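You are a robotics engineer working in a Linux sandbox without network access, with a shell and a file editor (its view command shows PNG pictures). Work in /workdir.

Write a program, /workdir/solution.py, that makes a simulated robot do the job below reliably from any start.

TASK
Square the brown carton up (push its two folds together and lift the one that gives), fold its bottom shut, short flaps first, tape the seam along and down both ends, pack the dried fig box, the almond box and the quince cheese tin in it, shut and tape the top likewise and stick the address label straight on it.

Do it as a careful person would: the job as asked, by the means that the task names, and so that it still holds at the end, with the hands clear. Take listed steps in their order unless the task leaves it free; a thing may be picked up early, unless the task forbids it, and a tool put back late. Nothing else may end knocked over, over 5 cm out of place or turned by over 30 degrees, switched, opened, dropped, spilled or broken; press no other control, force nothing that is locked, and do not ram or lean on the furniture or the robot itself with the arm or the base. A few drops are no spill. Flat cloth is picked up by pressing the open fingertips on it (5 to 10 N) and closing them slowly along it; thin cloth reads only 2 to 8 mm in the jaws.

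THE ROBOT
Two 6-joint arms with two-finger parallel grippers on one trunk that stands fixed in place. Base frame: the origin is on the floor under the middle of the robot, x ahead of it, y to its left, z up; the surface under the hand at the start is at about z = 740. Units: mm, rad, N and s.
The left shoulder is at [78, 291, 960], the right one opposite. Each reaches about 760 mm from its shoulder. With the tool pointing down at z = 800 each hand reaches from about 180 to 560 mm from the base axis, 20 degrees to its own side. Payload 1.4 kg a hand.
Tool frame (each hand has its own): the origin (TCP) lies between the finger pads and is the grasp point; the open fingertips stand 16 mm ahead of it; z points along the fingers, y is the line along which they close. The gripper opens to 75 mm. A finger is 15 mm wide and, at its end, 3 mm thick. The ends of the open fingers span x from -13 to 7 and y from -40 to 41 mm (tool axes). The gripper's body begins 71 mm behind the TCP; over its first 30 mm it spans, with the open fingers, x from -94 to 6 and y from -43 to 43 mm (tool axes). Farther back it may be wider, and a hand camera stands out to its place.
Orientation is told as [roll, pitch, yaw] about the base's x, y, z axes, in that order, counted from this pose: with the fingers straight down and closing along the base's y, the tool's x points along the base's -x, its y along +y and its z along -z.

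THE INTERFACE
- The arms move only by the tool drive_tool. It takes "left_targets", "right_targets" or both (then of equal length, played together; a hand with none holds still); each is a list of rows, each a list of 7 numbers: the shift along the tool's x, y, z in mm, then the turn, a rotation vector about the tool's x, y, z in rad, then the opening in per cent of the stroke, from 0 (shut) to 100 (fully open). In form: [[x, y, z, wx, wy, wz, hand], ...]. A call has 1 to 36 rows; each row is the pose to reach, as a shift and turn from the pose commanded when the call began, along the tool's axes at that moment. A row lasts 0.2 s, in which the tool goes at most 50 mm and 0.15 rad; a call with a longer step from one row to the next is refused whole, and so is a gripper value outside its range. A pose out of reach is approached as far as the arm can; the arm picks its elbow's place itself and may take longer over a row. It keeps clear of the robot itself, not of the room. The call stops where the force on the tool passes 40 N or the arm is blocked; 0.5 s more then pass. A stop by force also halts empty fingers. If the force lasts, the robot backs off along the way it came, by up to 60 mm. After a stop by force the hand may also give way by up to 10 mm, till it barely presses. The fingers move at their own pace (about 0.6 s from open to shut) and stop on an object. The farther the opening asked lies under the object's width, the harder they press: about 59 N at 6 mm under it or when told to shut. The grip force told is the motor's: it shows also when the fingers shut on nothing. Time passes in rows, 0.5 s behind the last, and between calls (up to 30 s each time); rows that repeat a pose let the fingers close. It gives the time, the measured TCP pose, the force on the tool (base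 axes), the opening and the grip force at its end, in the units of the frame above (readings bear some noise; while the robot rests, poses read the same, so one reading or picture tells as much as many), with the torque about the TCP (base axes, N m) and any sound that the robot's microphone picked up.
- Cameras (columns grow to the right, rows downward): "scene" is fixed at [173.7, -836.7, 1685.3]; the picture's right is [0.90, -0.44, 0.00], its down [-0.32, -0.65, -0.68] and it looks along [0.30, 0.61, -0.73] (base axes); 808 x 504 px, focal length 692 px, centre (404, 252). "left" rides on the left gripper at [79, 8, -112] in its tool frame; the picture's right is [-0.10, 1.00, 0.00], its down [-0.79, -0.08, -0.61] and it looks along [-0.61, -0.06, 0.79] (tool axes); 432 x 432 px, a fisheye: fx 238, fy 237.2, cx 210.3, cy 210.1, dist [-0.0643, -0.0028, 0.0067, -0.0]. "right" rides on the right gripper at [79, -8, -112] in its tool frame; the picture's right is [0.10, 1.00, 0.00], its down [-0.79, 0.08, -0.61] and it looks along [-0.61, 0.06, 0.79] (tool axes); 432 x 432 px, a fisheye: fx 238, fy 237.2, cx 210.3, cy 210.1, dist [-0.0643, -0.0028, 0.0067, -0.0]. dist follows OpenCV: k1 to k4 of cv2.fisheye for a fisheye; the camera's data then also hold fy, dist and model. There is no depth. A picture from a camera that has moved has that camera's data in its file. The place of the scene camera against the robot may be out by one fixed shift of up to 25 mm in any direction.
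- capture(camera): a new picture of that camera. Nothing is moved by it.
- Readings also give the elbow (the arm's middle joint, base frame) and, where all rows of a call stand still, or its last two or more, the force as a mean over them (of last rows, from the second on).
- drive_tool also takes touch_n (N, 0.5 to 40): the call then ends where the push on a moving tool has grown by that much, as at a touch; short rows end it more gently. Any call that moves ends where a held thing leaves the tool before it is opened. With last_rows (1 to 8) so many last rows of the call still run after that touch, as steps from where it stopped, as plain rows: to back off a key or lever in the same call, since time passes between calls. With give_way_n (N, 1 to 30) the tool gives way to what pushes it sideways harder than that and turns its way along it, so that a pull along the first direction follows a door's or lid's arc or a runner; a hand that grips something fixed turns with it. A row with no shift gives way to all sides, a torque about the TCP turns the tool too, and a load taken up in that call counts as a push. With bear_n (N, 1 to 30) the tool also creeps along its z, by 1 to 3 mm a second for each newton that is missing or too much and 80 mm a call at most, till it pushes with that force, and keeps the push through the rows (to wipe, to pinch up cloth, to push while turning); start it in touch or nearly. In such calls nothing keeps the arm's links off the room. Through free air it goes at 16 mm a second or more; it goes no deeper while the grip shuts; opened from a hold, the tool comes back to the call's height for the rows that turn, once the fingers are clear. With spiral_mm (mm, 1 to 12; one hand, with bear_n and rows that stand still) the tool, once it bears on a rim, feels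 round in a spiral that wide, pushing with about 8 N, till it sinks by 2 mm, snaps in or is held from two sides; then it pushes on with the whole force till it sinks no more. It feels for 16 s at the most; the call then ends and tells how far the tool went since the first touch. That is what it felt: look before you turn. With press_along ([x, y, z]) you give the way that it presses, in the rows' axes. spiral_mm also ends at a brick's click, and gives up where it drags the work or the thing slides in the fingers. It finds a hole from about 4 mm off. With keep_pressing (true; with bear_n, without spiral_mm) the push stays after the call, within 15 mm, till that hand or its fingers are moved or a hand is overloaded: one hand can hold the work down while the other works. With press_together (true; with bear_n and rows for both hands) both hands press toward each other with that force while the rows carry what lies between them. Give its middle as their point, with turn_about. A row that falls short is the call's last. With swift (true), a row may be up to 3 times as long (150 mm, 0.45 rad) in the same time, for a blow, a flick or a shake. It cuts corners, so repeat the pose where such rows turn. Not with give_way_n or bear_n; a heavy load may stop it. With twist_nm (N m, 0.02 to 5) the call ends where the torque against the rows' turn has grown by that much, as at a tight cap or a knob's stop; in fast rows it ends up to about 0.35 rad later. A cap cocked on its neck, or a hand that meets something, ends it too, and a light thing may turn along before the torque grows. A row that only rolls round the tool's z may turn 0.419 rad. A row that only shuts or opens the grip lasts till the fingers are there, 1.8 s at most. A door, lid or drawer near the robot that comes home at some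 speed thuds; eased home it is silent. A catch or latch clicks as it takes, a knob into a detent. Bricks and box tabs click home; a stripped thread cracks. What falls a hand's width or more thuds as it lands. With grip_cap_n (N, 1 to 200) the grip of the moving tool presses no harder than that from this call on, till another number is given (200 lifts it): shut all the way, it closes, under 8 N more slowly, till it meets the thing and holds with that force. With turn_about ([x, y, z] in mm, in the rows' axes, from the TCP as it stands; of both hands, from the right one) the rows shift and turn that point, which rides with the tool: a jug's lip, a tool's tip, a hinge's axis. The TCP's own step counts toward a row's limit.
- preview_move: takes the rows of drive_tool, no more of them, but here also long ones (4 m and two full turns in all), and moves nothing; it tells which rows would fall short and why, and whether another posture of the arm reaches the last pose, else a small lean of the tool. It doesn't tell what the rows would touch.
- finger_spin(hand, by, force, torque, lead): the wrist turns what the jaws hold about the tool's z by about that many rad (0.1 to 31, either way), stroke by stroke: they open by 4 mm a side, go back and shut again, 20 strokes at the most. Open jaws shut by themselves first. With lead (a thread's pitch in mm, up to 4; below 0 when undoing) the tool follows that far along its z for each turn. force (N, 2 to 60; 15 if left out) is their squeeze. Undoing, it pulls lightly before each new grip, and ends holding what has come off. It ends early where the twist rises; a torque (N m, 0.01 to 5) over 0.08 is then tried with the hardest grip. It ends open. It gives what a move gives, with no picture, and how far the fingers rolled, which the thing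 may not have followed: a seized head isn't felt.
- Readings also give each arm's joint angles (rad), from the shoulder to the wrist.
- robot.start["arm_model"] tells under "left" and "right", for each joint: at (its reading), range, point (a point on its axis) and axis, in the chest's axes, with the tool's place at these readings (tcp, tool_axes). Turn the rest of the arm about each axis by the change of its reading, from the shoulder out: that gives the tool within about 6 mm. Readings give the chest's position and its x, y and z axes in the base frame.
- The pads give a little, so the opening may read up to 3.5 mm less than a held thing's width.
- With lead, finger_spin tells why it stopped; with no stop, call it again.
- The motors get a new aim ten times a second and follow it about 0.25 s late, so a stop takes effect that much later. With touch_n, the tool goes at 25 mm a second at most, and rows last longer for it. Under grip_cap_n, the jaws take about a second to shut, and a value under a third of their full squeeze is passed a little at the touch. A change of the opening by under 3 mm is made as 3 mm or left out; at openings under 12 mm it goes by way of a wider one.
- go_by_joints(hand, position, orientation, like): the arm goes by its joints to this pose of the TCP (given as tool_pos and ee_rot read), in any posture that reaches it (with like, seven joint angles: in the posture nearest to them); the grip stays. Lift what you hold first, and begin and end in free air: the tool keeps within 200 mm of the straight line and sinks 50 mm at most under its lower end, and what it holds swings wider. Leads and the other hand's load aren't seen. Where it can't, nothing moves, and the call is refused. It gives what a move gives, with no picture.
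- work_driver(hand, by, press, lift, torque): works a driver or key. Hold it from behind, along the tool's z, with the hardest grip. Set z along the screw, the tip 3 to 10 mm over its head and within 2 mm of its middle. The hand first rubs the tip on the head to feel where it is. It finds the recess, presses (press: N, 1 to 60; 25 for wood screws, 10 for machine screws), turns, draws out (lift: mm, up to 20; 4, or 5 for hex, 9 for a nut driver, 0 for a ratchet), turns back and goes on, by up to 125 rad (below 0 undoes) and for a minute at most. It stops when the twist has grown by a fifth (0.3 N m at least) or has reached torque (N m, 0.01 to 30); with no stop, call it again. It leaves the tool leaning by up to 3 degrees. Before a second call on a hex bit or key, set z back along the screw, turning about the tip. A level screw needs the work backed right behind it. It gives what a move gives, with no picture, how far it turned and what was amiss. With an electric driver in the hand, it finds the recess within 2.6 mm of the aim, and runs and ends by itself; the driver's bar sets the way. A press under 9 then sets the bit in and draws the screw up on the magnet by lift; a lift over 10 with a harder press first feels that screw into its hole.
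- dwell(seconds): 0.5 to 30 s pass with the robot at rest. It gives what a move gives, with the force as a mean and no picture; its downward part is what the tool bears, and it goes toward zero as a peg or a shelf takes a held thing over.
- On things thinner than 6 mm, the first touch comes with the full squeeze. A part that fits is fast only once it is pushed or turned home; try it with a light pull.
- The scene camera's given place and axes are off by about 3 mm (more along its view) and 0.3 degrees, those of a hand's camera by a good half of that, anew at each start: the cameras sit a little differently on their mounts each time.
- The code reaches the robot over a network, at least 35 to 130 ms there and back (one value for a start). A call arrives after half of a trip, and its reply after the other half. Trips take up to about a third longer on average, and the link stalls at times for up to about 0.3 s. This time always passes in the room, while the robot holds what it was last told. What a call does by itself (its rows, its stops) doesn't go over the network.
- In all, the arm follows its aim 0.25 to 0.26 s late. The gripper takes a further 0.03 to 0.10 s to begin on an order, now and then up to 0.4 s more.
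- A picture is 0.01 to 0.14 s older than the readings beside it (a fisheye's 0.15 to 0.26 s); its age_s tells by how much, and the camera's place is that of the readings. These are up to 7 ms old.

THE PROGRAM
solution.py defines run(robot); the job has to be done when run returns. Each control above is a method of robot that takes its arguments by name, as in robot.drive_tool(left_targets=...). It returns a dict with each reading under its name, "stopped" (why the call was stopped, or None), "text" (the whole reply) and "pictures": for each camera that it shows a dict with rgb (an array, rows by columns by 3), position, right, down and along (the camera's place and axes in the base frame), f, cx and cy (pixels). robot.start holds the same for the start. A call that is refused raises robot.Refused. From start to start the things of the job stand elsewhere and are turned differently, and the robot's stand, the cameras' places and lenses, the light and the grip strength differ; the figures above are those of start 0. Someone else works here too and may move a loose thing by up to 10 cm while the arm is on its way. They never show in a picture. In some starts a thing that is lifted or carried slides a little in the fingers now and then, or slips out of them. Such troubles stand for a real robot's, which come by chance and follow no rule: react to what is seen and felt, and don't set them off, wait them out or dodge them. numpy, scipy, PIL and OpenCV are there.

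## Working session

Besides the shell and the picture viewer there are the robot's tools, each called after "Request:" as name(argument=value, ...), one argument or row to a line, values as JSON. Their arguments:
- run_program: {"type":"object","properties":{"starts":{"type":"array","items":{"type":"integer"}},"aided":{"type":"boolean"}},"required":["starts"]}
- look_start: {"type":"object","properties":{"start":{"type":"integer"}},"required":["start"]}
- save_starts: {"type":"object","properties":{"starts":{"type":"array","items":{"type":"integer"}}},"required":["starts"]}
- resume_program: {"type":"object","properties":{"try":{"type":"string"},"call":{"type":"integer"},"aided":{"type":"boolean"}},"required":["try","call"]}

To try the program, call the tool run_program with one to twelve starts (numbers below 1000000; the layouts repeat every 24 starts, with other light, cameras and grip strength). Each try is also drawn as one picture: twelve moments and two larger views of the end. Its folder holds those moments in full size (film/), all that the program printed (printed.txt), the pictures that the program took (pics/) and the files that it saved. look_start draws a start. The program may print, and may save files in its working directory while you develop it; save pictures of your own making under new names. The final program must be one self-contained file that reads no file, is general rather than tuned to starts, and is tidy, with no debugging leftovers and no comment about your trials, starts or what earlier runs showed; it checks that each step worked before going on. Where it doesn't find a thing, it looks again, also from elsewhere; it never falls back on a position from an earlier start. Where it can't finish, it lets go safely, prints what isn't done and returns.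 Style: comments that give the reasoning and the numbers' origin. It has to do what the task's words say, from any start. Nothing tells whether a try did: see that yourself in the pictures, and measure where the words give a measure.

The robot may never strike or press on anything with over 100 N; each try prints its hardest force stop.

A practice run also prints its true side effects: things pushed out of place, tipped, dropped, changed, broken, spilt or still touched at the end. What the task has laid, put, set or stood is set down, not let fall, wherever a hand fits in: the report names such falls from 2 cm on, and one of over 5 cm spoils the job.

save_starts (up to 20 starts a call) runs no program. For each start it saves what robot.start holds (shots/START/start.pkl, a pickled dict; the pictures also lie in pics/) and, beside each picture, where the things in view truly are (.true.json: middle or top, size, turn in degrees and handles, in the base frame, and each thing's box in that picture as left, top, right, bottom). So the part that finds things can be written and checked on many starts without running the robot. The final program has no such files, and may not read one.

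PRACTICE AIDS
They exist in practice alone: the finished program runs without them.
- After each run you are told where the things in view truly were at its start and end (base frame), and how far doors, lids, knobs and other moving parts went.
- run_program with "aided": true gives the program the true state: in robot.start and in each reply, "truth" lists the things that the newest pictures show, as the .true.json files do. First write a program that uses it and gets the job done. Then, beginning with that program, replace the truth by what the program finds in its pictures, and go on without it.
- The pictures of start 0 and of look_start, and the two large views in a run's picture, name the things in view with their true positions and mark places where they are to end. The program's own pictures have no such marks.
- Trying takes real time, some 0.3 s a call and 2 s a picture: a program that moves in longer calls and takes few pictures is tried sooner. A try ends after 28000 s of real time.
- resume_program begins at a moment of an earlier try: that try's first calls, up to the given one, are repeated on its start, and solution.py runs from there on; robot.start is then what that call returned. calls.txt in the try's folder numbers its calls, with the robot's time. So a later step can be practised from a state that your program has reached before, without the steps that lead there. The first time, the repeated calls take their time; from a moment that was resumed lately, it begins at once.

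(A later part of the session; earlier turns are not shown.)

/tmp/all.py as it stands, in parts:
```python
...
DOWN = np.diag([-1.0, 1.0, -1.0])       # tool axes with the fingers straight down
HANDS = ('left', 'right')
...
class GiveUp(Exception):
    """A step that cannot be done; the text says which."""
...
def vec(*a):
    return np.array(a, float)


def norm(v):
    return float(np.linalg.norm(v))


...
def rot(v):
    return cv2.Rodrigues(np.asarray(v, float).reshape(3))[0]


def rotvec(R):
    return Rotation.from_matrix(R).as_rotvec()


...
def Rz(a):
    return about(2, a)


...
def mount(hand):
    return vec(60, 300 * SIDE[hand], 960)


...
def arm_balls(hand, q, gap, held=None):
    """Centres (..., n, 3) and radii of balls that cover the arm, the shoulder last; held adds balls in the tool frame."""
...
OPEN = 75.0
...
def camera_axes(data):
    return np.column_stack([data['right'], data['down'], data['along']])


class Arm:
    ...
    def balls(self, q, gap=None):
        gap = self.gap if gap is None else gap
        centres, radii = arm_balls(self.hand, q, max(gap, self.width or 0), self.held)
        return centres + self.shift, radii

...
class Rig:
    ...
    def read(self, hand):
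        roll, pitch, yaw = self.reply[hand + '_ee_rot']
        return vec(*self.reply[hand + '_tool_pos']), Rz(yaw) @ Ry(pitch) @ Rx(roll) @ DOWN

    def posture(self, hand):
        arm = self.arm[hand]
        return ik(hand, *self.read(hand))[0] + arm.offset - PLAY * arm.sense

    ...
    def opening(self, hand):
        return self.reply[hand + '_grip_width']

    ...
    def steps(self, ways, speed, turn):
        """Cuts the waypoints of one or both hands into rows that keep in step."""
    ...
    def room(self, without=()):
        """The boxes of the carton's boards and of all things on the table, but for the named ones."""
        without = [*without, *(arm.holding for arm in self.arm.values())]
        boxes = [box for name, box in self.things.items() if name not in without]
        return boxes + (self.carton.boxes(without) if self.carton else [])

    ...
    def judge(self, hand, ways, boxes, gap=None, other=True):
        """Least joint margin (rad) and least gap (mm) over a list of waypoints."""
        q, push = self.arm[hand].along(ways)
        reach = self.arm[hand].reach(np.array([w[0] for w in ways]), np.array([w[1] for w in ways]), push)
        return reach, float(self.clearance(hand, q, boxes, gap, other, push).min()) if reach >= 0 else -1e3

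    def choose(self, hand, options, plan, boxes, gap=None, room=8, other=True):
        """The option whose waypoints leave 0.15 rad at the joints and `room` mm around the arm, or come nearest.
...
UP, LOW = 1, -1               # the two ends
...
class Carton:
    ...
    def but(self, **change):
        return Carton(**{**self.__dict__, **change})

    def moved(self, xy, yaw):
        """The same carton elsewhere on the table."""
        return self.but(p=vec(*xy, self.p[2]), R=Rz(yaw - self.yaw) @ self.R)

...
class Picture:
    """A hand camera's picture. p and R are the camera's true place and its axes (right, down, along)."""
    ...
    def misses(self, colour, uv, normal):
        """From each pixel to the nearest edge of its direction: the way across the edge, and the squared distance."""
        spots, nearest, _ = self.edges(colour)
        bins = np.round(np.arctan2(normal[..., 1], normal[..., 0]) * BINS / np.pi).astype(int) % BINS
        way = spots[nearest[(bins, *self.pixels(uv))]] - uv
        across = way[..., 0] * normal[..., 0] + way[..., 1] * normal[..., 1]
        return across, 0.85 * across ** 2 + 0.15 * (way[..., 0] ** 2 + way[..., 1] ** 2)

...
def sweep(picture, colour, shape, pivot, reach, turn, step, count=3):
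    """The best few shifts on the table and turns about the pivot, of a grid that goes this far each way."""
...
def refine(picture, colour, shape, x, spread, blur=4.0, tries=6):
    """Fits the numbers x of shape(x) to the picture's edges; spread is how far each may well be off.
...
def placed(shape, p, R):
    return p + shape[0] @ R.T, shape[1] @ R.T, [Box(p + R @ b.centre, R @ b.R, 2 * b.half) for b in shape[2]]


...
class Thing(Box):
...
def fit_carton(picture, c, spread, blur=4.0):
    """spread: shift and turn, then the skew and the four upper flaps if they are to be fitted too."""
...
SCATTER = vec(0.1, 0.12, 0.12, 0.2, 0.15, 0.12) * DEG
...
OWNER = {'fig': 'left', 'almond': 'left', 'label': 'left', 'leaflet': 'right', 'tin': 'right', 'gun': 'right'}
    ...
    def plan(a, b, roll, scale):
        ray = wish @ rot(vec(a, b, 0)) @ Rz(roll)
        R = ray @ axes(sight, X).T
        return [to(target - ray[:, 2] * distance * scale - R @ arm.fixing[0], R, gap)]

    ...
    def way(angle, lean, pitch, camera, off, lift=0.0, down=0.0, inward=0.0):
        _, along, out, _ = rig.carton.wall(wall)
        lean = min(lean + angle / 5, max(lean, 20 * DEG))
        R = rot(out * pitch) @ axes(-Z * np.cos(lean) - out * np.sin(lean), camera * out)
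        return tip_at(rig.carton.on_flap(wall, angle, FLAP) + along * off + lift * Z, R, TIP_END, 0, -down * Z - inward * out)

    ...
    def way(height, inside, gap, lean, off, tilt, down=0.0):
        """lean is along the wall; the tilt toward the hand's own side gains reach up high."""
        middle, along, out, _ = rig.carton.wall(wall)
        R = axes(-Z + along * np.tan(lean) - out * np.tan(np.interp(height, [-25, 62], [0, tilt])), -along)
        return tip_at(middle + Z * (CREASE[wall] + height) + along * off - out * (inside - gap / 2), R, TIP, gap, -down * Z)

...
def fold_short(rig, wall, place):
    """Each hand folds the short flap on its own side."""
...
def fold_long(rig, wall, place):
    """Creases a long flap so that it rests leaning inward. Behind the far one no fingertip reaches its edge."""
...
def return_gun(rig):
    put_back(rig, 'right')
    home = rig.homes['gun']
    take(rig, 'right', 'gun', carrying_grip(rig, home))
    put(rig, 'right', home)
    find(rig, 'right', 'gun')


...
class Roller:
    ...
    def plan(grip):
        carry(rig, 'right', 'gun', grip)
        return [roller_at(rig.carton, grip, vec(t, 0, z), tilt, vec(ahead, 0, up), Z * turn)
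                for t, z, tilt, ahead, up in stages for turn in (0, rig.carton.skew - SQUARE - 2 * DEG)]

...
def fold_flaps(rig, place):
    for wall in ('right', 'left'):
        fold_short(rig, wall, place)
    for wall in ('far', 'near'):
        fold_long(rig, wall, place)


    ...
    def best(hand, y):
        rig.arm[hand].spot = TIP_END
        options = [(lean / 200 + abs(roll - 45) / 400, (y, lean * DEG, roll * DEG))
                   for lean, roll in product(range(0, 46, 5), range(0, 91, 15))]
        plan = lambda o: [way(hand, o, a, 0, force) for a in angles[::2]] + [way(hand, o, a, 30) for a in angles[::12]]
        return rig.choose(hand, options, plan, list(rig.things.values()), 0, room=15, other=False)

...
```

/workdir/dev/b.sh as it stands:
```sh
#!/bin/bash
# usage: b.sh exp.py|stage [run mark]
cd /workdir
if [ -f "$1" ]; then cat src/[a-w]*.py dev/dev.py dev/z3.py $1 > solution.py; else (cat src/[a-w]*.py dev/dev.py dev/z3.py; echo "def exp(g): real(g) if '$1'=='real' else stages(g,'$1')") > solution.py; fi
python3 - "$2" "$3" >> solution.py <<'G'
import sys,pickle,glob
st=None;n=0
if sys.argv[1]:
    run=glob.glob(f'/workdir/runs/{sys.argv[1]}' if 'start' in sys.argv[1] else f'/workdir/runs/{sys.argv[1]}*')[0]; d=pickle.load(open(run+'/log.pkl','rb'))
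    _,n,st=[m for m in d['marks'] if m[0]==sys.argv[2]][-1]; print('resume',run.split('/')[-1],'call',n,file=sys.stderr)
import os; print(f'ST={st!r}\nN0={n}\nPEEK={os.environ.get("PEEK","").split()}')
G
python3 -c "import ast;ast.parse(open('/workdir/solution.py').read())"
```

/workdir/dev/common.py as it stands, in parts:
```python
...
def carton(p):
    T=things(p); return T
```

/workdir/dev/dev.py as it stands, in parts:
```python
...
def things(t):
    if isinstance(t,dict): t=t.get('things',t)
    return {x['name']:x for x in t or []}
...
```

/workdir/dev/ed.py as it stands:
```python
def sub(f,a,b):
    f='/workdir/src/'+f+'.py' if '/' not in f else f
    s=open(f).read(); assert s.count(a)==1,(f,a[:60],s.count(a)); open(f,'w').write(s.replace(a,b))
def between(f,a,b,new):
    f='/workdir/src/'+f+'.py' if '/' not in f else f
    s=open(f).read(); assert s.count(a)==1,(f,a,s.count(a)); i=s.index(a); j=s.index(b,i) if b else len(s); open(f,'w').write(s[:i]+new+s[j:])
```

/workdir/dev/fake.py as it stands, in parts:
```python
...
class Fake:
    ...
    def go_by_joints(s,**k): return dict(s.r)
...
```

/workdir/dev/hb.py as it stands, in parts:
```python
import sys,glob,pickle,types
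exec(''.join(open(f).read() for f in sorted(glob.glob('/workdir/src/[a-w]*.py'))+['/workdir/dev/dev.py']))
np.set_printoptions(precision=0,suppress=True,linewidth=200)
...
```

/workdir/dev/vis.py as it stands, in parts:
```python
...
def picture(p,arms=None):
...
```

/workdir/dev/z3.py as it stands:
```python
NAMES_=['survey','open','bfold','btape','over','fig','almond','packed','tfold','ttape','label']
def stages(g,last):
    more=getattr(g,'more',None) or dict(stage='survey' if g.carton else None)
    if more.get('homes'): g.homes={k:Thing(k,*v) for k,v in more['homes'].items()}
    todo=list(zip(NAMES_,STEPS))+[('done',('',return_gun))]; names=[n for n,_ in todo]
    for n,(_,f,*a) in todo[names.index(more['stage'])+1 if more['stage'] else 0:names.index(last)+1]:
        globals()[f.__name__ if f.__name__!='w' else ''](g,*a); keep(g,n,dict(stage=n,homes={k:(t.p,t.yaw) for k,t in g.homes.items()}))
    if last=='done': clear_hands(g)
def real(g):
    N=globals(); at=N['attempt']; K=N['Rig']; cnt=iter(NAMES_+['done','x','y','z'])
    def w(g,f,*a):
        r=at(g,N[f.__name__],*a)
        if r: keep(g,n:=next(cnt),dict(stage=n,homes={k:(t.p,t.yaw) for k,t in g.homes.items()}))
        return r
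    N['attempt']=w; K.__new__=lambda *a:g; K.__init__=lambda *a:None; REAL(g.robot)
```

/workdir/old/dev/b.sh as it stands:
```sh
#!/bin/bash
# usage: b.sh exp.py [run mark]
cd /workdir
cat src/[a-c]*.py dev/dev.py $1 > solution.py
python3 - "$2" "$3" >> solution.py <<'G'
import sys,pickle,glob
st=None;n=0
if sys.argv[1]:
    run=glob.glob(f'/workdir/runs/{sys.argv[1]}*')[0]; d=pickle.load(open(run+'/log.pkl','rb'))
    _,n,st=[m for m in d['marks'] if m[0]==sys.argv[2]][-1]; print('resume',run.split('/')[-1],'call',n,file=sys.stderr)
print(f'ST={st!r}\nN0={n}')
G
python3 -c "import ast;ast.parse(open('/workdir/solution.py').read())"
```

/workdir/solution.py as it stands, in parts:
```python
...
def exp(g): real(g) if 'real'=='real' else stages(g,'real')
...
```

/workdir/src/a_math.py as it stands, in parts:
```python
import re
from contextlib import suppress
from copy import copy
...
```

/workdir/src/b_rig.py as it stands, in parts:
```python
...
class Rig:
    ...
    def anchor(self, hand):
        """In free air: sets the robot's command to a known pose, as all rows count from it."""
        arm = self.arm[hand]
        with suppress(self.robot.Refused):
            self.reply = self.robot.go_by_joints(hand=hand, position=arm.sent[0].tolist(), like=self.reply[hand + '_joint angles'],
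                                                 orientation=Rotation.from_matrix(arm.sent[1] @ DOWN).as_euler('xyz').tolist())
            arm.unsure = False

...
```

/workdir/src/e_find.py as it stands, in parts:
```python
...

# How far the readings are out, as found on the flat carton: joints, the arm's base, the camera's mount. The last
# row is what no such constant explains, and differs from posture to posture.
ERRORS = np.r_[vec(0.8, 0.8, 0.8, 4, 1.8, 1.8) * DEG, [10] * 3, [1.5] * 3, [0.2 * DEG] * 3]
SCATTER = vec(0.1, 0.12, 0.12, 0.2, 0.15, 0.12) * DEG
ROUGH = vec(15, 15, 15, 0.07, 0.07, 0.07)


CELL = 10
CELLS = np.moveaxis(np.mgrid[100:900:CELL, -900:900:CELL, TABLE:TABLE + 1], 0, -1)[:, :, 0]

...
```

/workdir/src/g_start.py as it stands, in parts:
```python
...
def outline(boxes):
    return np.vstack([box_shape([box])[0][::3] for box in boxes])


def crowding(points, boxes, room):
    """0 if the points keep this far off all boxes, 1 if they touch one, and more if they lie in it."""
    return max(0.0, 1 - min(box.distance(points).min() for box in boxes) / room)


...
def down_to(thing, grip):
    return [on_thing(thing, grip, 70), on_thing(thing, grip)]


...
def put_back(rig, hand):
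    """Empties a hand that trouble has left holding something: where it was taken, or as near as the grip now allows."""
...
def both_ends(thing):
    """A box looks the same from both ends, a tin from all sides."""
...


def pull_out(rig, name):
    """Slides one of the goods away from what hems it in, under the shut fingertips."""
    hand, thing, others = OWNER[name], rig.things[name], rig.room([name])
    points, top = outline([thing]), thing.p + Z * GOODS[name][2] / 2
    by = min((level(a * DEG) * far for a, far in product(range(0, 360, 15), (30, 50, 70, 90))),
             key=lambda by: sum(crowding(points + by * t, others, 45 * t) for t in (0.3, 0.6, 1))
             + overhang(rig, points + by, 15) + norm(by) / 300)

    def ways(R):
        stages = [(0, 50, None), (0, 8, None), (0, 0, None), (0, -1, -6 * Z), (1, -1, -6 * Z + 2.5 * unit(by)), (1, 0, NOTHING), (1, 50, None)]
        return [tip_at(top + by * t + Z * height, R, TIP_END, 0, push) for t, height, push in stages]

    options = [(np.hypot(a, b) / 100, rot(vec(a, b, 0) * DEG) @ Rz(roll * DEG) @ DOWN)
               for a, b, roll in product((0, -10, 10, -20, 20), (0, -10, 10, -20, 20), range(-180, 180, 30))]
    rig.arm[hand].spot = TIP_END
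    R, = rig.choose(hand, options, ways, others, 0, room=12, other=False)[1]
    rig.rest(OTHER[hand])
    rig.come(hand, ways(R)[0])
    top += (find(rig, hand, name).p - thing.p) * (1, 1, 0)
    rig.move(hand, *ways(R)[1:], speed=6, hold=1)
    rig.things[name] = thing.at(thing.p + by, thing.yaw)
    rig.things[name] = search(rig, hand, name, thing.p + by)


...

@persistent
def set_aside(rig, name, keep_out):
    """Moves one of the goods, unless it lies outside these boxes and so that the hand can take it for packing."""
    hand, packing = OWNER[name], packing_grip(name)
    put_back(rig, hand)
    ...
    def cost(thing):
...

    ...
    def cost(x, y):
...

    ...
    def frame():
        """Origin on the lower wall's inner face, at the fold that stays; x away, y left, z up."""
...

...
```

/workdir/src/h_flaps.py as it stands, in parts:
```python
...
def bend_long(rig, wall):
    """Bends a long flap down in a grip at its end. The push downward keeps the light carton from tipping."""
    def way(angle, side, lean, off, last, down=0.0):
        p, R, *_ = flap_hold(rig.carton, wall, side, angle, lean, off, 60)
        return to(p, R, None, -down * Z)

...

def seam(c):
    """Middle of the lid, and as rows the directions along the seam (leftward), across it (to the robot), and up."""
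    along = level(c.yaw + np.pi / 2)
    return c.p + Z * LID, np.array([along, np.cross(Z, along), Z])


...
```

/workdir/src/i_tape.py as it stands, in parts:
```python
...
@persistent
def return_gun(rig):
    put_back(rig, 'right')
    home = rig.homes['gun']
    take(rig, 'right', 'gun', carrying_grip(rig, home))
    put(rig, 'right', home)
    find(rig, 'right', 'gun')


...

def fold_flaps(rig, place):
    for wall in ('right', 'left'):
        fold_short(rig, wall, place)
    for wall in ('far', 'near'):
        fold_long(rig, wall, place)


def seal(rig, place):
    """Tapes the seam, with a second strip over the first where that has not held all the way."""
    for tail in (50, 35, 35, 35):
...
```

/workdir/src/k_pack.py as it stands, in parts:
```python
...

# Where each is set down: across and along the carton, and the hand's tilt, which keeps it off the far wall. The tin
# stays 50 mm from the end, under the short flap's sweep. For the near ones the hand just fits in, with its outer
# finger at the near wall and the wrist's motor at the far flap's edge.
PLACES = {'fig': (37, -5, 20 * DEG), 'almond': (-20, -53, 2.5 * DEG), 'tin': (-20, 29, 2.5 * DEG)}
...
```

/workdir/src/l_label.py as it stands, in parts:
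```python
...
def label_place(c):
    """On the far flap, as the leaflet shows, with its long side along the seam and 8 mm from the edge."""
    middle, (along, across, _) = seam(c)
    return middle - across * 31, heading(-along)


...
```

```bash
cd /workdir && awk 'length>120{print FILENAME":"FNR":"$0}' src/[a-w]*.py | sed 's/^src\///; s/\.py:/:/'
```

```text
a_math:176:    """Centres (..., n, 3) and radii of balls that cover the arm, the shoulder last; held adds balls in the tool frame."""
a_math:184:             + [(knee + (fore - knee) * t, 38) for t in (1, 0.85, 0.7, 0.55, 0.4)] + [(knee + (fore - elbow) * 0.21, 56), (elbow, 56)]
b_rig:116:            self.arm[h].fixing = (self.reply['pictures'][h]['position'] - p) @ R, R.T @ camera_axes(self.reply['pictures'][h])
b_rig:190:        """For each row: the pose to send, the joints' sense, and its number. A step that the lead makes too long is split."""
b_rig:226:            count = min(35, *(np.argmax([norm(rotvec(self.arm[h].sent[1].T @ R)) > 1.9 for _, R, *_ in plan[h]] + [True])
b_rig:276:            self.reply = self.robot.go_by_joints(hand=hand, position=arm.sent[0].tolist(), like=self.reply[hand + '_joint angles'],
b_rig:277:                                                 orientation=Rotation.from_matrix(arm.sent[1] @ DOWN).as_euler('xyz').tolist())
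b_rig:373:        """Takes one hand to a waypoint through free air. The fingers open only there, where room was planned for them."""
d_eye:22:                cv2.circle(hidden, tuple(uv.astype(int).tolist()), int(data['f'] * (1.3 * radius + 1.5) / norm(centre) + 1), 1, -1)
d_eye:77:        return [np.median(layer[wood]) for layer in (self.redness, self.yellowness, self.bright)] if wood.any() else self.arm.wood
d_eye:86:        """The edge points beside a colour, for each direction and pixel the nearest of them, and how sharp it is there."""
d_eye:97:        ridge = cv2.Canny((du * 2e4).astype(np.int16), (dv * 2e4).astype(np.int16), 4e4 * grain, 7e4 * grain, L2gradient=True)
d_eye:104:        before, after = (ndimage.map_coordinates(steep, [v + s * across[:, 1], u + s * across[:, 0]], order=1) for s in (-1, 1))
d_eye:168:            points.append((box.centre + ends[:, None] + np.outer(np.arange(count) + (1 - count) / 2, step)).reshape(-1, 3))
d_eye:211:        steps = rng.normal(size=(count, len(x))) * np.minimum(0.6, blur / 2 / stiffness) * (np.arange(count) > 0)[:, None]
e_find:70:    fit = refine(picture, kind.colour, lambda x: placed(kind.shape, p + x[:3], rot(x[3:]) @ R), np.zeros(6), spread, blur)
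e_find:125:    return max((fit_carton(picture, c.but(p=c.p + vec(*x[:2], 0), R=Rz(x[2]) @ c.R), spread, max(blur, 3)) for x in grid),
e_find:136:        return weight @ (sharp * np.exp(-picture.misses('brown', uv, normal)[1] / 8) - 0.3) - 4 * abs(angle - c.flaps[UP, wall])
e_find:246:            rows.append(W @ np.r_[picture.p + turn @ (c.p - p) - fit.carton.p, cv2.Rodrigues(turn @ c.R @ fit.carton.R.T)[0][:, 0]])
f_look:19:    balls = [(*arm_balls(h, rig.posture(h), rig.opening(h), None if of_held else rig.arm[h].held), rig.arm[h].shift) for h in HANDS]
f_look:20:    return Picture(data, arm, reading, (np.vstack([c + shift for c, _, shift in balls]), np.concatenate([r for _, r, _ in balls])))
f_look:36:               for a, b, roll, scale in product(range(-45, 46, 15), range(-45, 46, 15), range(-180, 180, 45), (1, 0.8, 1.2))]
f_look:48:    rig.things = {'low': Box((600, 0, TABLE), np.eye(3), (900, 1400, 180)), 'back': Box((900, 0, 800), np.eye(3), (520, 1400, 460))}
g_start:59:    if name == 'gun' and turn[0, 0] > 0:      # the camera faces its roll, which alone shows enough edge for a wide search
g_start:148:        stages = [(0, 50, None), (0, 8, None), (0, 0, None), (0, -1, -6 * Z), (1, -1, -6 * Z + 2.5 * unit(by)), (1, 0, NOTHING), (1, 50, None)]
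g_start:164:    """The grip on one of the goods that leaves the hand most room, 3 mm at least. It is not lifted from under the label."""
g_start:166:        options = [(abs(pitch) / 150 + abs(off) / 200 + abs(tilt) / 40, thing, grip_on(GOODS[name], pitch * DEG, off, tilt * DEG))
g_start:167:                   for thing, pitch, off, tilt in product(both_ends(rig.things[name]), (0, -15, 15, -30), (0, -20, 20), (0, -10, 10))
g_start:188:    if cost(now) < 0.3 and rig.choose(hand, [(0, t) for t in both_ends(now)], lambda t: down_to(t, packing), others, OPEN,
g_start:196:    place, = rig.choose(hand, options, lambda t: down_to(t, packing) + down_to(t, aligned(grip)), others, OPEN, other=False)[1]
g_start:232:        return [(c.p + shift * t + bend * np.sin(np.pi * t) + radius * (level(2 * np.pi * loops * t) - X), c.yaw + turn * t)
g_start:246:        return [tip_at(p + Rz(yaw) @ spot + Z * height, Rz(yaw) @ R, TIP, OPEN, push) for (p, yaw), height, push in stages]
g_start:339:    rig.move('left', pin(-8, table, lean, NOTHING), pin(-16, table + 8, lean), pin(-5, table + 8, lean), speed=4, hold=1)
g_start:346:    rig.move('right', fold(first, 158, 5.5, 0, *how), fold(first, 143, 5.5, 0, *how), fold(first, 141, 5, 3.5, *how), speed=3, hold=1)
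g_start:374:        path = [to(start[0] + c.R[:, 2] * 48, R0, 50), to(start[0], R0), to(start[0] + 8 * Z, R0), to(start[0] + 58 * Z, R0)]
g_start:380:    options = lambda hand: [(abs(tilt - 22) / 60 + abs(lean - 52) / 100 + abs(off - 40) / 300, SIDE[hand], tilt * DEG, lean * DEG, off)
h_flaps:77:        return tip_at(rig.carton.on_flap(wall, angle, FLAP) + along * off + lift * Z, R, TIP_END, 0, -down * Z - inward * out)
h_flaps:81:    options = [(max((14 - lean) / 120, (lean - 14) / 40) + abs(pitch) / 150 + abs(off) / 1500, lean * DEG, pitch * DEG, camera, off)
h_flaps:123:        return tip_at(middle + Z * (CREASE[wall] + height) + along * off - out * (inside - gap / 2), R, TIP, gap, -down * Z)
h_flaps:223:    how = rig.choose('left', options, lambda *o: [way(*o, 70), way(*o, 0, down=14)], list(rig.things.values()), 72, other=False)[1]
i_tape:29:    holds = [((-95 - along) / 100 + lean / 150, along, lean * DEG, -1) for along, lean in product((-95, -110, -125), range(0, 41, 8))]
i_tape:32:    plan = lambda grip: down_to(rig.things['gun'], grip) + [way for place in places for way in down_to(place, aligned(grip))]
i_tape:47:        options.append((crowding(points, [WORK_ZONE], 130) + crowding(points, others, 30) + overhang(rig, place.p[None], 80), place))
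i_tape:48:    place, = rig.choose('right', options, lambda t: down_to(t, aligned(grip)) + down_to(t, WORK), others, 50, room=5, other=False)[1]
i_tape:68:        if rig.choose('right', [(0,)], lambda: down_to(rig.things['gun'], grip), rig.room(['gun']), 50, 5, False)[0] < 0.3:
i_tape:74:PRESS = 6.5                           # N on the lid: the tape takes hold from 3.5 N on, and the arm's play costs up to 1.5
i_tape:95:               for at, back, aside, roll in product((-30, -10, 5, 20, 40), range(-28, 1, 7), range(-30, -5, 6), (-150, *range(-45, 61, 15)))
i_tape:163:    # The more the gun is tilted at the left wall, the lower the right arm passes under the left, and the nearer the stand.
i_tape:165:                        lambda tilt: roller.ways(*left_wall(tilt), wall=True), list(rig.things.values()), HANDLE_WIDTH, 9, False)[1]
i_tape:183:    """Takes the gun off, wherever it has got to, so that the tape runs over the blade. 100 mm of free tape tear there."""
i_tape:188:        stages = [(END + ROLLER_RADIUS + out, max(up, z + 10), 35 * DEG) for out, up in ((15, -TAIL), (50, -10), (60, 40), (60, 70))]
i_tape:240:    """The gun is levelled beside the carton before it goes down: the direct way would swing it out to the table's edge."""
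j_turn:50:    # It goes over the top straight ahead of the robot, or as much to the right as keeps it and the left hand off the feeder.
k_pack:27:        p = c.place(np.interp(height, [45, 130], [across, 5]), along + aside * np.sign(along), 2 * BOARD - LID + low + height)
k_pack:80:            rig.things[name], = rig.choose(hand, [(0, t) for t in both_ends(rig.things[name])], lambda t: down_to(t, grip),
l_label:88:    rig.move('left', on_label(pose, LAYING_DIP, *how, 25, 17), on_label(pose, LAYING_DIP, *how, 45, 50), speed=6, hold=1)
```

```bash
cd /workdir && cat > /tmp/e.py <<'E'
exec(open('dev/ed.py').read())
S=[
('a_math','''"""Centres (..., n, 3) and radii of balls that cover the arm, the shoulder last; held adds balls in the tool frame."""''',
 '''"""Centres (..., n, 3) and radii of balls that cover the arm, shoulder last; held adds balls (tool frame)."""'''),
('b_rig','''"""For each row: the pose to send, the joints' sense, and its number. A step that the lead makes too long is split."""''',
 '''"""For each row: the pose to send, the joints' sense, and its number. The lead may split a step in two."""'''),
('b_rig','''"""Takes one hand to a waypoint through free air. The fingers open only there, where room was planned for them."""''',
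 '''"""Takes one hand to a waypoint through free air. The fingers open only there, where they have room."""'''),
('b_rig','''            self.arm[h].fixing = (self.reply['pictures'][h]['position'] - p) @ R, R.T @ camera_axes(self.reply['pictures'][h])''',
 '''            camera = self.reply['pictures'][h]
            self.arm[h].fixing = (camera['position'] - p) @ R, R.T @ camera_axes(camera)'''),
('b_rig','''            count = min(35, *(np.argmax([norm(rotvec(self.arm[h].sent[1].T @ R)) > 1.9 for _, R, *_ in plan[h]] + [True])
                              for h in plan))''',
 '''            beyond = [[norm(rotvec(self.arm[h].sent[1].T @ R)) > 1.9 for _, R, *_ in plan[h]] for h in plan]
            count = min(35, *(np.argmax(flags + [True]) for flags in beyond))'''),
('b_rig','''        with suppress(self.robot.Refused):
            self.reply = self.robot.go_by_joints(hand=hand, position=arm.sent[0].tolist(), like=self.reply[hand + '_joint angles'],
                                                 orientation=Rotation.from_matrix(arm.sent[1] @ DOWN).as_euler('xyz').tolist())''',
 '''        angles = Rotation.from_matrix(arm.sent[1] @ DOWN).as_euler('xyz')
        with suppress(self.robot.Refused):
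            self.reply = self.robot.go_by_joints(hand=hand, position=arm.sent[0].tolist(), orientation=angles.tolist(),
                                                 like=self.reply[hand + '_joint angles'])'''),
('d_eye','''                cv2.circle(hidden, tuple(uv.astype(int).tolist()), int(data['f'] * (1.3 * radius + 1.5) / norm(centre) + 1), 1, -1)''',
 '''                size = int(data['f'] * (1.3 * radius + 1.5) / norm(centre) + 1)
                cv2.circle(hidden, tuple(uv.astype(int).tolist()), size, 1, -1)'''),
('d_eye','''        return [np.median(layer[wood]) for layer in (self.redness, self.yellowness, self.bright)] if wood.any() else self.arm.wood''',
 '''        layers = self.redness, self.yellowness, self.bright
        return [np.median(layer[wood]) for layer in layers] if wood.any() else self.arm.wood'''),
('d_eye','''"""The edge points beside a colour, for each direction and pixel the nearest of them, and how sharp it is there."""''',
 '''"""The edge points beside a colour, the nearest of them for each direction and pixel, and the sharpness."""'''),
('d_eye','''            points.append((box.centre + ends[:, None] + np.outer(np.arange(count) + (1 - count) / 2, step)).reshape(-1, 3))''',
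 '''            run = np.outer(np.arange(count) + (1 - count) / 2, step)
            points.append((box.centre + ends[:, None] + run).reshape(-1, 3))'''),
('d_eye','''        steps = rng.normal(size=(count, len(x))) * np.minimum(0.6, blur / 2 / stiffness) * (np.arange(count) > 0)[:, None]''',
 '''        steps = rng.normal(size=(count, len(x))) * np.minimum(0.6, blur / 2 / stiffness)
        steps[0] = 0'''),
('e_find','''        return weight @ (sharp * np.exp(-picture.misses('brown', uv, normal)[1] / 8) - 0.3) - 4 * abs(angle - c.flaps[UP, wall])''',
 '''        match = np.exp(-picture.misses('brown', uv, normal)[1] / 8)
        return weight @ (sharp * match - 0.3) - 4 * abs(angle - c.flaps[UP, wall])'''),
('e_find','''    fit = refine(picture, kind.colour, lambda x: placed(kind.shape, p + x[:3], rot(x[3:]) @ R), np.zeros(6), spread, blur)''',
 '''    shape = lambda x: placed(kind.shape, p + x[:3], rot(x[3:]) @ R)
    fit = refine(picture, kind.colour, shape, np.zeros(6), spread, blur)'''),
('e_find','''    return max((fit_carton(picture, c.but(p=c.p + vec(*x[:2], 0), R=Rz(x[2]) @ c.R), spread, max(blur, 3)) for x in grid),
               key=lambda fit: fit.score)''',
 '''    fits = [fit_carton(picture, c.but(p=c.p + vec(*x[:2], 0), R=Rz(x[2]) @ c.R), spread, max(blur, 3)) for x in grid]
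    return max(fits, key=lambda fit: fit.score)'''),
('e_find','''ROUGH = vec(15, 15, 15, 0.07, 0.07, 0.07)


CELL = 10
''','''ROUGH = vec(15, 15, 15, 0.07, 0.07, 0.07)       # how far off the carton may seem before the calibration

CELL = 10                                       # the table as a grid, for rough views from above
'''),
('e_find','''# How far the readings are out, as found on the flat carton: joints, the arm's base, the camera's mount. The last
# row is what no such constant explains, and differs from posture to posture.''',
'''# How far the readings may be out: the joints, the arm's base, the camera's mount. SCATTER is what no such constant
# explains, and differs from posture to posture. Both were measured against the flat carton.'''),
('f_look','''    balls = [(*arm_balls(h, rig.posture(h), rig.opening(h), None if of_held else rig.arm[h].held), rig.arm[h].shift) for h in HANDS]
    return Picture(data, arm, reading, (np.vstack([c + shift for c, _, shift in balls]), np.concatenate([r for _, r, _ in balls])))''',
 '''    balls = {h: arm_balls(h, rig.posture(h), rig.opening(h), None if of_held else rig.arm[h].held) for h in HANDS}
    centres = np.vstack([balls[h][0] + rig.arm[h].shift for h in HANDS])
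    return Picture(data, arm, reading, (centres, np.concatenate([balls[h][1] for h in HANDS])))'''),
('g_start','''    if name == 'gun' and turn[0, 0] > 0:      # the camera faces its roll, which alone shows enough edge for a wide search
''','''    if name == 'gun' and turn[0, 0] > 0:      # it faces the roll, which alone has edge enough to tell a wide pivot
'''),
('g_start','''"""The grip on one of the goods that leaves the hand most room, 3 mm at least. It is not lifted from under the label."""''',
 '''"""The grip on one of the goods that leaves the hand most room, 3 mm at least, and not under the label's end."""'''),
('g_start','''    if cost(now) < 0.3 and rig.choose(hand, [(0, t) for t in both_ends(now)], lambda t: down_to(t, packing), others, OPEN,
                                      other=False)[0] > 0.7:
        return''','''    if cost(now) < 0.3 and best_end(rig, name, packing)[0] > 0.7:
        return'''),
('g_start','''def pull_out(rig, name):''','''def best_end(rig, name, grip):
    """The share of its margins that the hand keeps in this grip, and the thing as seen from the end that is best."""
    options = [(0, thing) for thing in both_ends(rig.things[name])]
    share, (thing,) = rig.choose(OWNER[name], options, lambda t: down_to(t, grip), rig.room([name]), OPEN, other=False)
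    return share, thing


def pull_out(rig, name):'''),
('k_pack','''            rig.things[name], = rig.choose(hand, [(0, t) for t in both_ends(rig.things[name])], lambda t: down_to(t, grip),
                                           rig.room([name]), OPEN, other=False)[1]''','''            rig.things[name] = best_end(rig, name, grip)[1]'''),
('i_tape','''PRESS = 6.5                           # N on the lid: the tape takes hold from 3.5 N on, and the arm's play costs up to 1.5''',
 '''PRESS = 6.5                           # N on the lid: tape takes hold from 3.5 N on, and the arm's play costs up to 1.5'''),
('i_tape','''    # The more the gun is tilted at the left wall, the lower the right arm passes under the left, and the nearer the stand.''',
 '''    # The steeper the gun at the left wall, the lower the right arm passes under the left, and the nearer the stand.'''),
('i_tape','''"""Takes the gun off, wherever it has got to, so that the tape runs over the blade. 100 mm of free tape tear there."""''',
 '''"""Takes the gun off, wherever it has got to, so that the tape runs over the blade and tears within 100 mm."""'''),
('i_tape','''"""The gun is levelled beside the carton before it goes down: the direct way would swing it out to the table's edge."""''',
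 '''"""Puts the gun down. It is levelled beside the carton first: the direct way swings it out to the table's edge."""'''),
('i_tape','''        if rig.choose('right', [(0,)], lambda: down_to(rig.things['gun'], grip), rig.room(['gun']), 50, 5, False)[0] < 0.3:
''','''        reach, clear = rig.judge('right', down_to(rig.things['gun'], grip), rig.room(['gun']), 50, other=False)
        if reach < 0.045 or clear < 1.5:
'''),
('i_tape','''@persistent
def tape(rig, place):
''','''@persistent
def tape(rig, place):
    """Lays one strip, with the carton at this place if the arm does not reach it where it stands."""
'''),
('i_tape','''def fold_flaps(rig, place):
    for wall in ('right', 'left'):
        fold_short(rig, wall, place)
    for wall in ('far', 'near'):
        fold_long(rig, wall, place)


''',''),
('h_flaps','''def seam(c):''','''def fold_flaps(rig, place):
    """Folds the upper end, short flaps first. The long ones spring half open till the tape holds them."""
    for wall in ('right', 'left'):
        fold_short(rig, wall, place)
    for wall in ('far', 'near'):
        fold_long(rig, wall, place)


def seam(c):'''),
('h_flaps','''    def way(angle, side, lean, off, last, down=0.0):''','''    def way(angle, side, lean, off, _last, down=0.0):'''),
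('j_turn','''    # It goes over the top straight ahead of the robot, or as much to the right as keeps it and the left hand off the feeder.''',
 '''    # It goes over the top straight ahead, or as much to the right as keeps it and the left hand off the feeder.'''),
('l_label','''"""On the far flap, as the leaflet shows, with its long side along the seam and 8 mm from the edge."""''',
 '''"""On the far flap, as the leaflet shows, with its long side along the seam and some 9 mm from the edge."""'''),
('k_pack','''# Where each is set down: across and along the carton, and the hand's tilt, which keeps it off the far wall. The tin
# stays 50 mm from the end, under the short flap's sweep. For the near ones the hand just fits in, with its outer
# finger at the near wall and the wrist's motor at the far flap's edge.''',
'''# Where each is set down: across and along the carton, and the hand's tilt, which keeps it off the far wall. The two
# tall ones stay some 50 mm from the ends, or an overbent short flap would catch on them. For the near ones the hand
# just fits in, with its outer finger at the near wall and the wrist's motor at the far flap's edge.'''),
('a_math','import re\n','''"""Squares a flat carton up, shuts and tapes its bottom, packs three goods, shuts and tapes its top and labels it.

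The arms are soft and their readings are out by degrees. So they are first calibrated on the flat carton; all moves
are then planned in true poses, and each command is led by what friction, load and the wanted push will take from it.
Things are found by fitting their edges to the hand cameras' pictures. Each step looks once more before it touches,
checks its result, and begins again from a fresh look if something has slipped or has been moved.
"""
import re
'''),
]
for f,a,b in S: sub(f,a,b)
E
python3 /tmp/e.py && cat > dev/wrap.py <<'E'
import ast,glob,io,tokenize
def wrap_one(src):
    lines=src.split('\n'); stack=[]; cands={}
    toks=list(tokenize.generate_tokens(io.StringIO(src).readline))
    for i,t in enumerate(toks):
        row,col=t.start
        if stack and len(lines[row-1])>120 and lines[row-1][:col].strip():
            prev=toks[i-1]
            kind=0 if t.string in('for',) else 1 if prev.string==',' and t.string not in 'in)' else 2 if t.string in '+-' and prev.string not in '(,[*/=' and t.type==tokenize.OP else None
            # no break inside a lambda's or a for's list of names
            back=[k.string for k in toks[max(0,i-14):i] if k.start[0]==row]
            if kind==1 and ('for' in back and 'in' not in back[len(back)-back[::-1].index('for'):] ): kind=None
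            if kind is not None: cands.setdefault(row,[]).append((len(stack),kind,col,stack[-1]))
        if t.type==tokenize.OP and t.string in '([{': stack.append(col+1)
        elif t.type==tokenize.OP and t.string in ')]}': stack.pop()
    for row,c in sorted(cands.items()):
        L=lines[row-1]
        ok=[(d,k,-col,ind) for d,k,col,ind in c if len(L[:col].rstrip())<=120 and ind+len(L)-col<=120]
        if ok:
            d,k,col,ind=min(ok); lines[row-1]=L[:-col].rstrip()+'\n'+' '*ind+L[-col:]; print(lines[row-1]); return '\n'.join(lines)
for f in sorted(glob.glob('/workdir/src/[a-w]*.py')):
    s=s0=open(f).read()
    while (n:=wrap_one(s)): s=n
    assert ast.dump(ast.parse(s))==ast.dump(ast.parse(s0)); open(f,'w').write(s)
E
python3 dev/wrap.py; awk 'length>120{print FILENAME":"FNR":"$0}' src/[a-w]*.py
```

```text
             + [(knee + (fore - knee) * t, 38) for t in (1, 0.85, 0.7, 0.55, 0.4)]
             + [(knee + (fore - elbow) * 0.21, 56), (elbow, 56)]
        ridge = cv2.Canny((du * 2e4).astype(np.int16), (dv * 2e4).astype(np.int16), 4e4 * grain, 7e4 * grain,
                          L2gradient=True)
        before, after = (ndimage.map_coordinates(steep, [v + s * across[:, 1], u + s * across[:, 0]], order=1)
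                         for s in (-1, 1))
            rows.append(W @ np.r_[picture.p + turn @ (c.p - p) - fit.carton.p,
                                  cv2.Rodrigues(turn @ c.R @ fit.carton.R.T)[0][:, 0]])
               for a, b, roll, scale in product(range(-45, 46, 15), range(-45, 46, 15), range(-180, 180, 45),
                                                (1, 0.8, 1.2))]
    rig.things = {'low': Box((600, 0, TABLE), np.eye(3), (900, 1400, 180)),
                  'back': Box((900, 0, 800), np.eye(3), (520, 1400, 460))}
        stages = [(0, 50, None), (0, 8, None), (0, 0, None), (0, -1, -6 * Z), (1, -1, -6 * Z + 2.5 * unit(by)),
                  (1, 0, NOTHING), (1, 50, None)]
        options = [(abs(pitch) / 150 + abs(off) / 200 + abs(tilt) / 40, thing,
                    grip_on(GOODS[name], pitch * DEG, off, tilt * DEG))
                   for thing, pitch, off, tilt in product(both_ends(rig.things[name]), (0, -15, 15, -30), (0, -20, 20),
                                                          (0, -10, 10))
    place, = rig.choose(hand, options, lambda t: down_to(t, packing) + down_to(t, aligned(grip)), others, OPEN,
                        other=False)[1]
        return [(c.p + shift * t + bend * np.sin(np.pi * t) + radius * (level(2 * np.pi * loops * t) - X),
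                 c.yaw + turn * t)
        return [tip_at(p + Rz(yaw) @ spot + Z * height, Rz(yaw) @ R, TIP, OPEN, push)
                for (p, yaw), height, push in stages]
    rig.move('left', pin(-8, table, lean, NOTHING), pin(-16, table + 8, lean), pin(-5, table + 8, lean), speed=4,
             hold=1)
    rig.move('right', fold(first, 158, 5.5, 0, *how), fold(first, 143, 5.5, 0, *how), fold(first, 141, 5, 3.5, *how),
             speed=3, hold=1)
        path = [to(start[0] + c.R[:, 2] * 48, R0, 50), to(start[0], R0), to(start[0] + 8 * Z, R0),
                to(start[0] + 58 * Z, R0)]
    options = lambda hand: [(abs(tilt - 22) / 60 + abs(lean - 52) / 100 + abs(off - 40) / 300, SIDE[hand], tilt * DEG,
                             lean * DEG, off)
        return tip_at(rig.carton.on_flap(wall, angle, FLAP) + along * off + lift * Z, R, TIP_END, 0,
                      -down * Z - inward * out)
    options = [(max((14 - lean) / 120, (lean - 14) / 40) + abs(pitch) / 150 + abs(off) / 1500, lean * DEG, pitch * DEG,
                camera, off)
        return tip_at(middle + Z * (CREASE[wall] + height) + along * off - out * (inside - gap / 2), R, TIP, gap,
                      -down * Z)
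    how = rig.choose('left', options, lambda *o: [way(*o, 70), way(*o, 0, down=14)], list(rig.things.values()), 72,
                     other=False)[1]
    holds = [((-95 - along) / 100 + lean / 150, along, lean * DEG, -1)
             for along, lean in product((-95, -110, -125), range(0, 41, 8))]
    plan = lambda grip: down_to(rig.things['gun'], grip) + [way for place in places
                                                            for way in down_to(place, aligned(grip))]
        options.append((crowding(points, [WORK_ZONE], 130) + crowding(points, others, 30)
                        + overhang(rig, place.p[None], 80), place))
    place, = rig.choose('right', options, lambda t: down_to(t, aligned(grip)) + down_to(t, WORK), others, 50, room=5,
                        other=False)[1]
               for at, back, aside, roll in product((-30, -10, 5, 20, 40), range(-28, 1, 7), range(-30, -5, 6),
                                                    (-150, *range(-45, 61, 15)))
                        lambda tilt: roller.ways(*left_wall(tilt), wall=True), list(rig.things.values()), HANDLE_WIDTH,
                        9, False)[1]
        stages = [(END + ROLLER_RADIUS + out, max(up, z + 10), 35 * DEG)
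                  for out, up in ((15, -TAIL), (50, -10), (60, 40), (60, 70))]
        p = c.place(np.interp(height, [45, 130], [across, 5]), along + aside * np.sign(along),
                    2 * BOARD - LID + low + height)
    rig.move('left', on_label(pose, LAYING_DIP, *how, 25, 17), on_label(pose, LAYING_DIP, *how, 45, 50), speed=6,
             hold=1)
```

```bash
cd /workdir && export OMP_NUM_THREADS=1 && cat > /tmp/e.py <<'E'
exec(open('dev/ed.py').read())
sub('i_tape','''def return_gun(rig):
    put_back(rig, 'right')
    home = rig.homes['gun']
''','''def return_gun(rig):
    """Lays the gun where it lay at first, unless the job was broken off with the tin set aside there."""
    put_back(rig, 'right')
    home = rig.homes['gun']
    if 'tin' in rig.things and crowding(outline([rig.things['tin']]), [home], 3):
        raise GiveUp('the tin stands in the place of the gun')
''')
E
python3 /tmp/e.py; dev/b.sh done; for l in 6 3 10; do timeout 170 python3 dev/fake.py -q $l 2>&1 | tail -4 | cut -c1-160; done
```

```text
  take right gun ([-95 -28  -6] R) t=1408 #565
  put right gun@[ 552 -447]10 t=1420 #571
== mark done call 577 t=1429 cpu 38
sim 1431 cpu 38
  take right gun ([-95 -28  -6] R) t=1448 #581
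  put right gun@[ 560 -480]25 t=1459 #587
== mark done call 593 t=1468 cpu 45
sim 1471 cpu 45
  take right gun ([-95 -28  -6] R) t=1415 #567
  put right gun@[ 607 -441]4 t=1427 #573
== mark done call 579 t=1436 cpu 42
sim 1439 cpu 41
```

```bash
cd /workdir && dev/b.sh real && cp -r src old/src_089
```

```text
(no output)
```

Request:
run_program(
  starts=[123,126,130,131,132,135,136,137,138,140,141,142],
  aided=true,
)

```text
start 123: the program ran to its end; ended at 1816 s after 816 calls; force stops 0; side effects: none; picture: runs/089_start123/film.png
truly, at the start (base frame, mm): brown carton middle [482.0, -81.0, 742.0], turned -108.0 degrees; dried fig box middle [381.0, 88.0, 758.0], turned -175.0 degrees; brown carton inside top [435.0, -66.0, 818.0], turned -108.0 degrees; almond box middle [359.0, 218.0, 757.0], turned 131.0 degrees; quince cheese tin middle [338.0, -350.0, 762.0], turned -105.0 degrees; address label middle [486.0, 229.0, 815.0], turned -59.0 degrees; brown carton back bottom flap middle [347.0, -195.0, 751.0], turned to 0.0 degrees (shut 90.0, open 0.0); brown carton front bottom flap middle [393.0, -53.0, 742.0], turned to 0.0 degrees (shut 90.0, open 0.0); brown carton left bottom flap middle [405.0, -25.0, 748.0], turned to 0.0 degrees (shut 90.0, open 0.0); brown carton back wall middle [436.0, -224.0, 751.0], turned to 178.0 degrees (shut 90.0, open 0.0); label feeder middle [508.0, 243.0, 777.0], turned -59.0 degrees; brown carton left wall middle [491.0, -53.0, 748.0], turned to 2.0 degrees (shut 90.0, open 0.0); brown carton back top flap middle [525.0, -253.0, 751.0], turned to 0.0 degrees (shut 90.0, open 0.0); brown carton front top flap middle [571.0, -110.0, 742.0], turned to 0.0 degrees (shut 90.0, open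 0.0); brown carton left top flap middle [577.0, -80.0, 748.0], turned to 0.0 degrees (shut 90.0, open 0.0)
truly, at the end (base frame, mm): brown carton middle [517.0, -100.0, 797.0], turned -87.0 degrees; address label middle [471.0, -105.0, 855.0], turned -177.0 degrees; brown carton right wall middle [447.0, -214.0, 797.0], turned to 87.4 degrees (shut 90.0, open 0.0); brown carton back top flap middle [403.0, -113.0, 853.0], turned to 90.2 degrees (shut 90.0, open 0.0); brown carton back wall middle [364.0, -115.0, 797.0], turned to 92.6 degrees (shut 90.0, open 0.0); label feeder middle [508.0, 242.0, 777.0], turned -59.0 degrees; brown carton front top flap middle [479.0, -102.0, 853.0], turned to 90.2 degrees (shut 90.0, open 0.0); brown carton left top flap middle [439.0, -39.0, 846.0], turned to 95.1 degrees (shut 90.0, open 0.0); red tape gun middle [509.0, -511.0, 769.0], turned 24.0 degrees; brown carton left wall middle [435.0, -1.0, 797.0], turned to 87.4 degrees (shut 90.0, open 0.0)
truly, parts that move: brown carton back bottom flap turns from 90 (shut) to 0 (open) degrees: 0 at the start, -24.5 to 90.4 on the way, 90 at the end; brown carton front bottom flap turns from 90 (shut) to 0 (open) degrees: 0 at the start, -2.6 to 90.5 on the way, 90 at the end; brown carton left bottom flap turns from 90 (shut) to 0 (open) degrees: 0 at the start, -0.5 to 157 on the way, 89.7 at the end; brown carton back wall turns from 90 (shut) to 0 (open) degrees: 178 at the start, 47.7 to 178 on the way, 92.6 at the end; brown carton left wall turns from 90 (shut) to 0 (open) degrees: 2 at the start, 2 to 132.3 on the way, 87.4 at the end; brown carton back top flap turns from 90 (shut) to 0 (open) degrees: 0 at the start, -1.8 to 90.4 on the way, 90.2 at the end;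 brown carton front top flap turns from 90 (shut) to 0 (open) degrees: 0 at the start, -1.7 to 90.4 on the way, 90.2 at the end; brown carton left top flap turns from 90 (shut) to 0 (open) degrees: 0 at the start, -0.1 to 156.8 on the way, 95.1 at the end

start 126: the program ran to its end; ended at 1718 s after 766 calls; force stops 0; side effects: none; picture: runs/089_start126/film.png
truly, at the start (base frame, mm): brown carton middle [490.0, -55.0, 742.0], turned -90.0 degrees; dried fig box middle [353.0, 113.0, 758.0], turned -84.0 degrees; brown carton inside top [440.0, -55.0, 818.0], turned -90.0 degrees; almond box middle [417.0, 288.0, 757.0], turned -80.0 degrees; quince cheese tin middle [385.0, -385.0, 762.0], turned -90.0 degrees; address label middle [595.0, 200.0, 815.0], turned -90.0 degrees; brown carton front bottom flap middle [396.0, -55.0, 742.0], turned to 0.0 degrees (shut 90.0, open 0.0); brown carton left bottom flap middle [400.0, -25.0, 748.0], turned to 0.0 degrees (shut 90.0, open 0.0); brown carton back bottom flap middle [396.0, -205.0, 751.0], turned to 0.0 degrees (shut 90.0, open 0.0); brown carton left wall middle [490.0, -25.0, 748.0], turned to 2.0 degrees (shut 90.0, open 0.0); brown carton back wall middle [490.0, -205.0, 751.0], turned to 178.0 degrees (shut 90.0, open 0.0); brown carton left top flap middle [580.0, -25.0, 748.0], turned to 0.0 degrees (shut 90.0, open 0.0); brown carton front top flap middle [584.0, -55.0, 742.0], turned to 0.0 degrees (shut 90.0, open 0.0); brown carton back top flap middle [584.0, -205.0, 751.0], turned to 0.0 degrees (shut 90.0, open 0.0); label feeder middle [621.0, 200.0, 777.0], turned -90.0 degrees
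truly, at the end (base frame, mm): brown carton middle [534.0, -106.0, 797.0], turned -87.0 degrees; address label middle [488.0, -102.0, 855.0], turned -177.0 degrees; brown carton right wall middle [463.0, -218.0, 797.0], turned to 88.9 degrees (shut 90.0, open 0.0); brown carton back top flap middle [419.0, -114.0, 853.0], turned to 90.3 degrees (shut 90.0, open 0.0); brown carton back wall middle [381.0, -117.0, 797.0], turned to 91.1 degrees (shut 90.0, open 0.0); brown carton front top flap middle [496.0, -108.0, 853.0], turned to 90.3 degrees (shut 90.0, open 0.0); red tape gun middle [518.0, -465.0, 769.0], turned 10.0 degrees; brown carton left top flap middle [454.0, -42.0, 847.0], turned to 93.9 degrees (shut 90.0, open 0.0); label feeder middle [621.0, 200.0, 777.0], turned -90.0 degrees; brown carton left wall middle [452.0, -4.0, 797.0], turned to 88.9 degrees (shut 90.0, open 0.0)
truly, parts that move: brown carton front bottom flap turns from 90 (shut) to 0 (open) degrees: 0 at the start, -1.9 to 90.4 on the way, 90 at the end; brown carton left bottom flap turns from 90 (shut) to 0 (open) degrees: 0 at the start, -0.1 to 150.9 on the way, 89.7 at the end; brown carton back bottom flap turns from 90 (shut) to 0 (open) degrees: 0 at the start, -15.6 to 90.5 on the way, 90 at the end; brown carton left wall turns from 90 (shut) to 0 (open) degrees: 2 at the start, 2 to 135 on the way, 88.9 at the end; brown carton back wall turns from 90 (shut) to 0 (open) degrees: 178 at the start, 45 to 178 on the way, 91.1 at the end; brown carton left top flap turns from 90 (shut) to 0 (open) degrees: 0 at the start, -0.1 to 154.7 on the way, 93.9 at the end; brown carton front top flap turns from 90 (shut) to 0 (open) degrees: 0 at the start, -1.6 to 90.5 on the way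, 90.3 at the end; brown carton back top flap turns from 90 (shut) to 0 (open) degrees: 0 at the start, -0.5 to 90.5 on the way, 90.3 at the end

start 130: the program ran to its end; ended at 1785 s after 793 calls; force stops 0; side effects: none; picture: runs/089_start130/film.png
truly, at the start (base frame, mm): brown carton middle [355.0, -99.0, 742.0], turned -84.0 degrees; dried fig box middle [484.0, 162.0, 758.0], turned -32.0 degrees; brown carton inside top [306.0, -104.0, 818.0], turned -84.0 degrees; almond box middle [384.0, 282.0, 757.0], turned -125.0 degrees; quince cheese tin middle [351.0, -393.0, 762.0], turned -100.0 degrees; address label middle [611.0, 134.0, 815.0], turned -95.0 degrees; brown carton left bottom flap middle [262.0, -78.0, 748.0], turned to 0.0 degrees (shut 90.0, open 0.0); brown carton front bottom flap middle [262.0, -109.0, 742.0], turned to 0.0 degrees (shut 90.0, open 0.0); brown carton left wall middle [352.0, -69.0, 748.0], turned to 2.0 degrees (shut 90.0, open 0.0); brown carton back bottom flap middle [277.0, -258.0, 751.0], turned to 0.0 degrees (shut 90.0, open 0.0); brown carton back wall middle [370.0, -248.0, 751.0], turned to 178.0 degrees (shut 90.0, open 0.0); brown carton left top flap middle [441.0, -60.0, 748.0], turned to 0.0 degrees (shut 90.0, open 0.0); brown carton front top flap middle [448.0, -89.0, 742.0], turned to 0.0 degrees (shut 90.0, open 0.0); brown carton right bottom flap middle [284.0, -287.0, 744.0], turned to -0.0 degrees (shut 90.0, open 0.0); brown carton right wall middle [373.0, -278.0, 744.0], turned to 2.0 degrees (shut 90.0, open 0.0); brown carton back top flap middle [464.0, -238.0, 751.0], turned to 0.0 degrees (shut 90.0, open 0.0)
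truly, at the end (base frame, mm): brown carton middle [537.0, -102.0, 797.0], turned -86.0 degrees; address label middle [493.0, -109.0, 855.0], turned -177.0 degrees; brown carton right top flap middle [464.0, -179.0, 847.0], turned to 93.0 degrees (shut 90.0, open 0.0); brown carton right wall middle [468.0, -217.0, 797.0], turned to 87.4 degrees (shut 90.0, open 0.0); brown carton back top flap middle [423.0, -116.0, 853.0], turned to 90.2 degrees (shut 90.0, open 0.0); brown carton back wall middle [384.0, -118.0, 797.0], turned to 92.6 degrees (shut 90.0, open 0.0); brown carton front top flap middle [499.0, -104.0, 853.0], turned to 90.2 degrees (shut 90.0, open 0.0); red tape gun middle [571.0, -457.0, 769.0], turned 3.0 degrees; brown carton left wall middle [454.0, -3.0, 797.0], turned to 87.4 degrees (shut 90.0, open 0.0); label feeder middle [637.0, 131.0, 777.0], turned -95.0 degrees
truly, parts that move: brown carton left bottom flap turns from 90 (shut) to 0 (open) degrees: 0 at the start, -0.4 to 154.3 on the way, 89.7 at the end; brown carton front bottom flap turns from 90 (shut) to 0 (open) degrees: 0 at the start, -1.6 to 90.4 on the way, 90 at the end; brown carton left wall turns from 90 (shut) to 0 (open) degrees: 2 at the start, 2 to 135 on the way, 87.4 at the end; brown carton back bottom flap turns from 90 (shut) to 0 (open) degrees: 0 at the start, -15.8 to 90.4 on the way, 90 at the end; brown carton back wall turns from 90 (shut) to 0 (open) degrees: 178 at the start, 45 to 178 on the way, 92.6 at the end; brown carton left top flap turns from 90 (shut) to 0 (open) degrees: 0 at the start, 0 to 154.3 on the way, 93.8 at the end; brown carton front top flap turns from 90 (shut) to 0 (open) degrees: 0 at the start, -2 to 90.4 on the way, 90.2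 at the end; brown carton right bottom flap turns from 90 (shut) to 0 (open) degrees: -0 at the start, -0 to 156.8 on the way, 89.7 at the end

start 131: the program ran to its end; ended at 1759 s after 784 calls; force stops 0; side effects: none; picture: runs/089_start131/film.png
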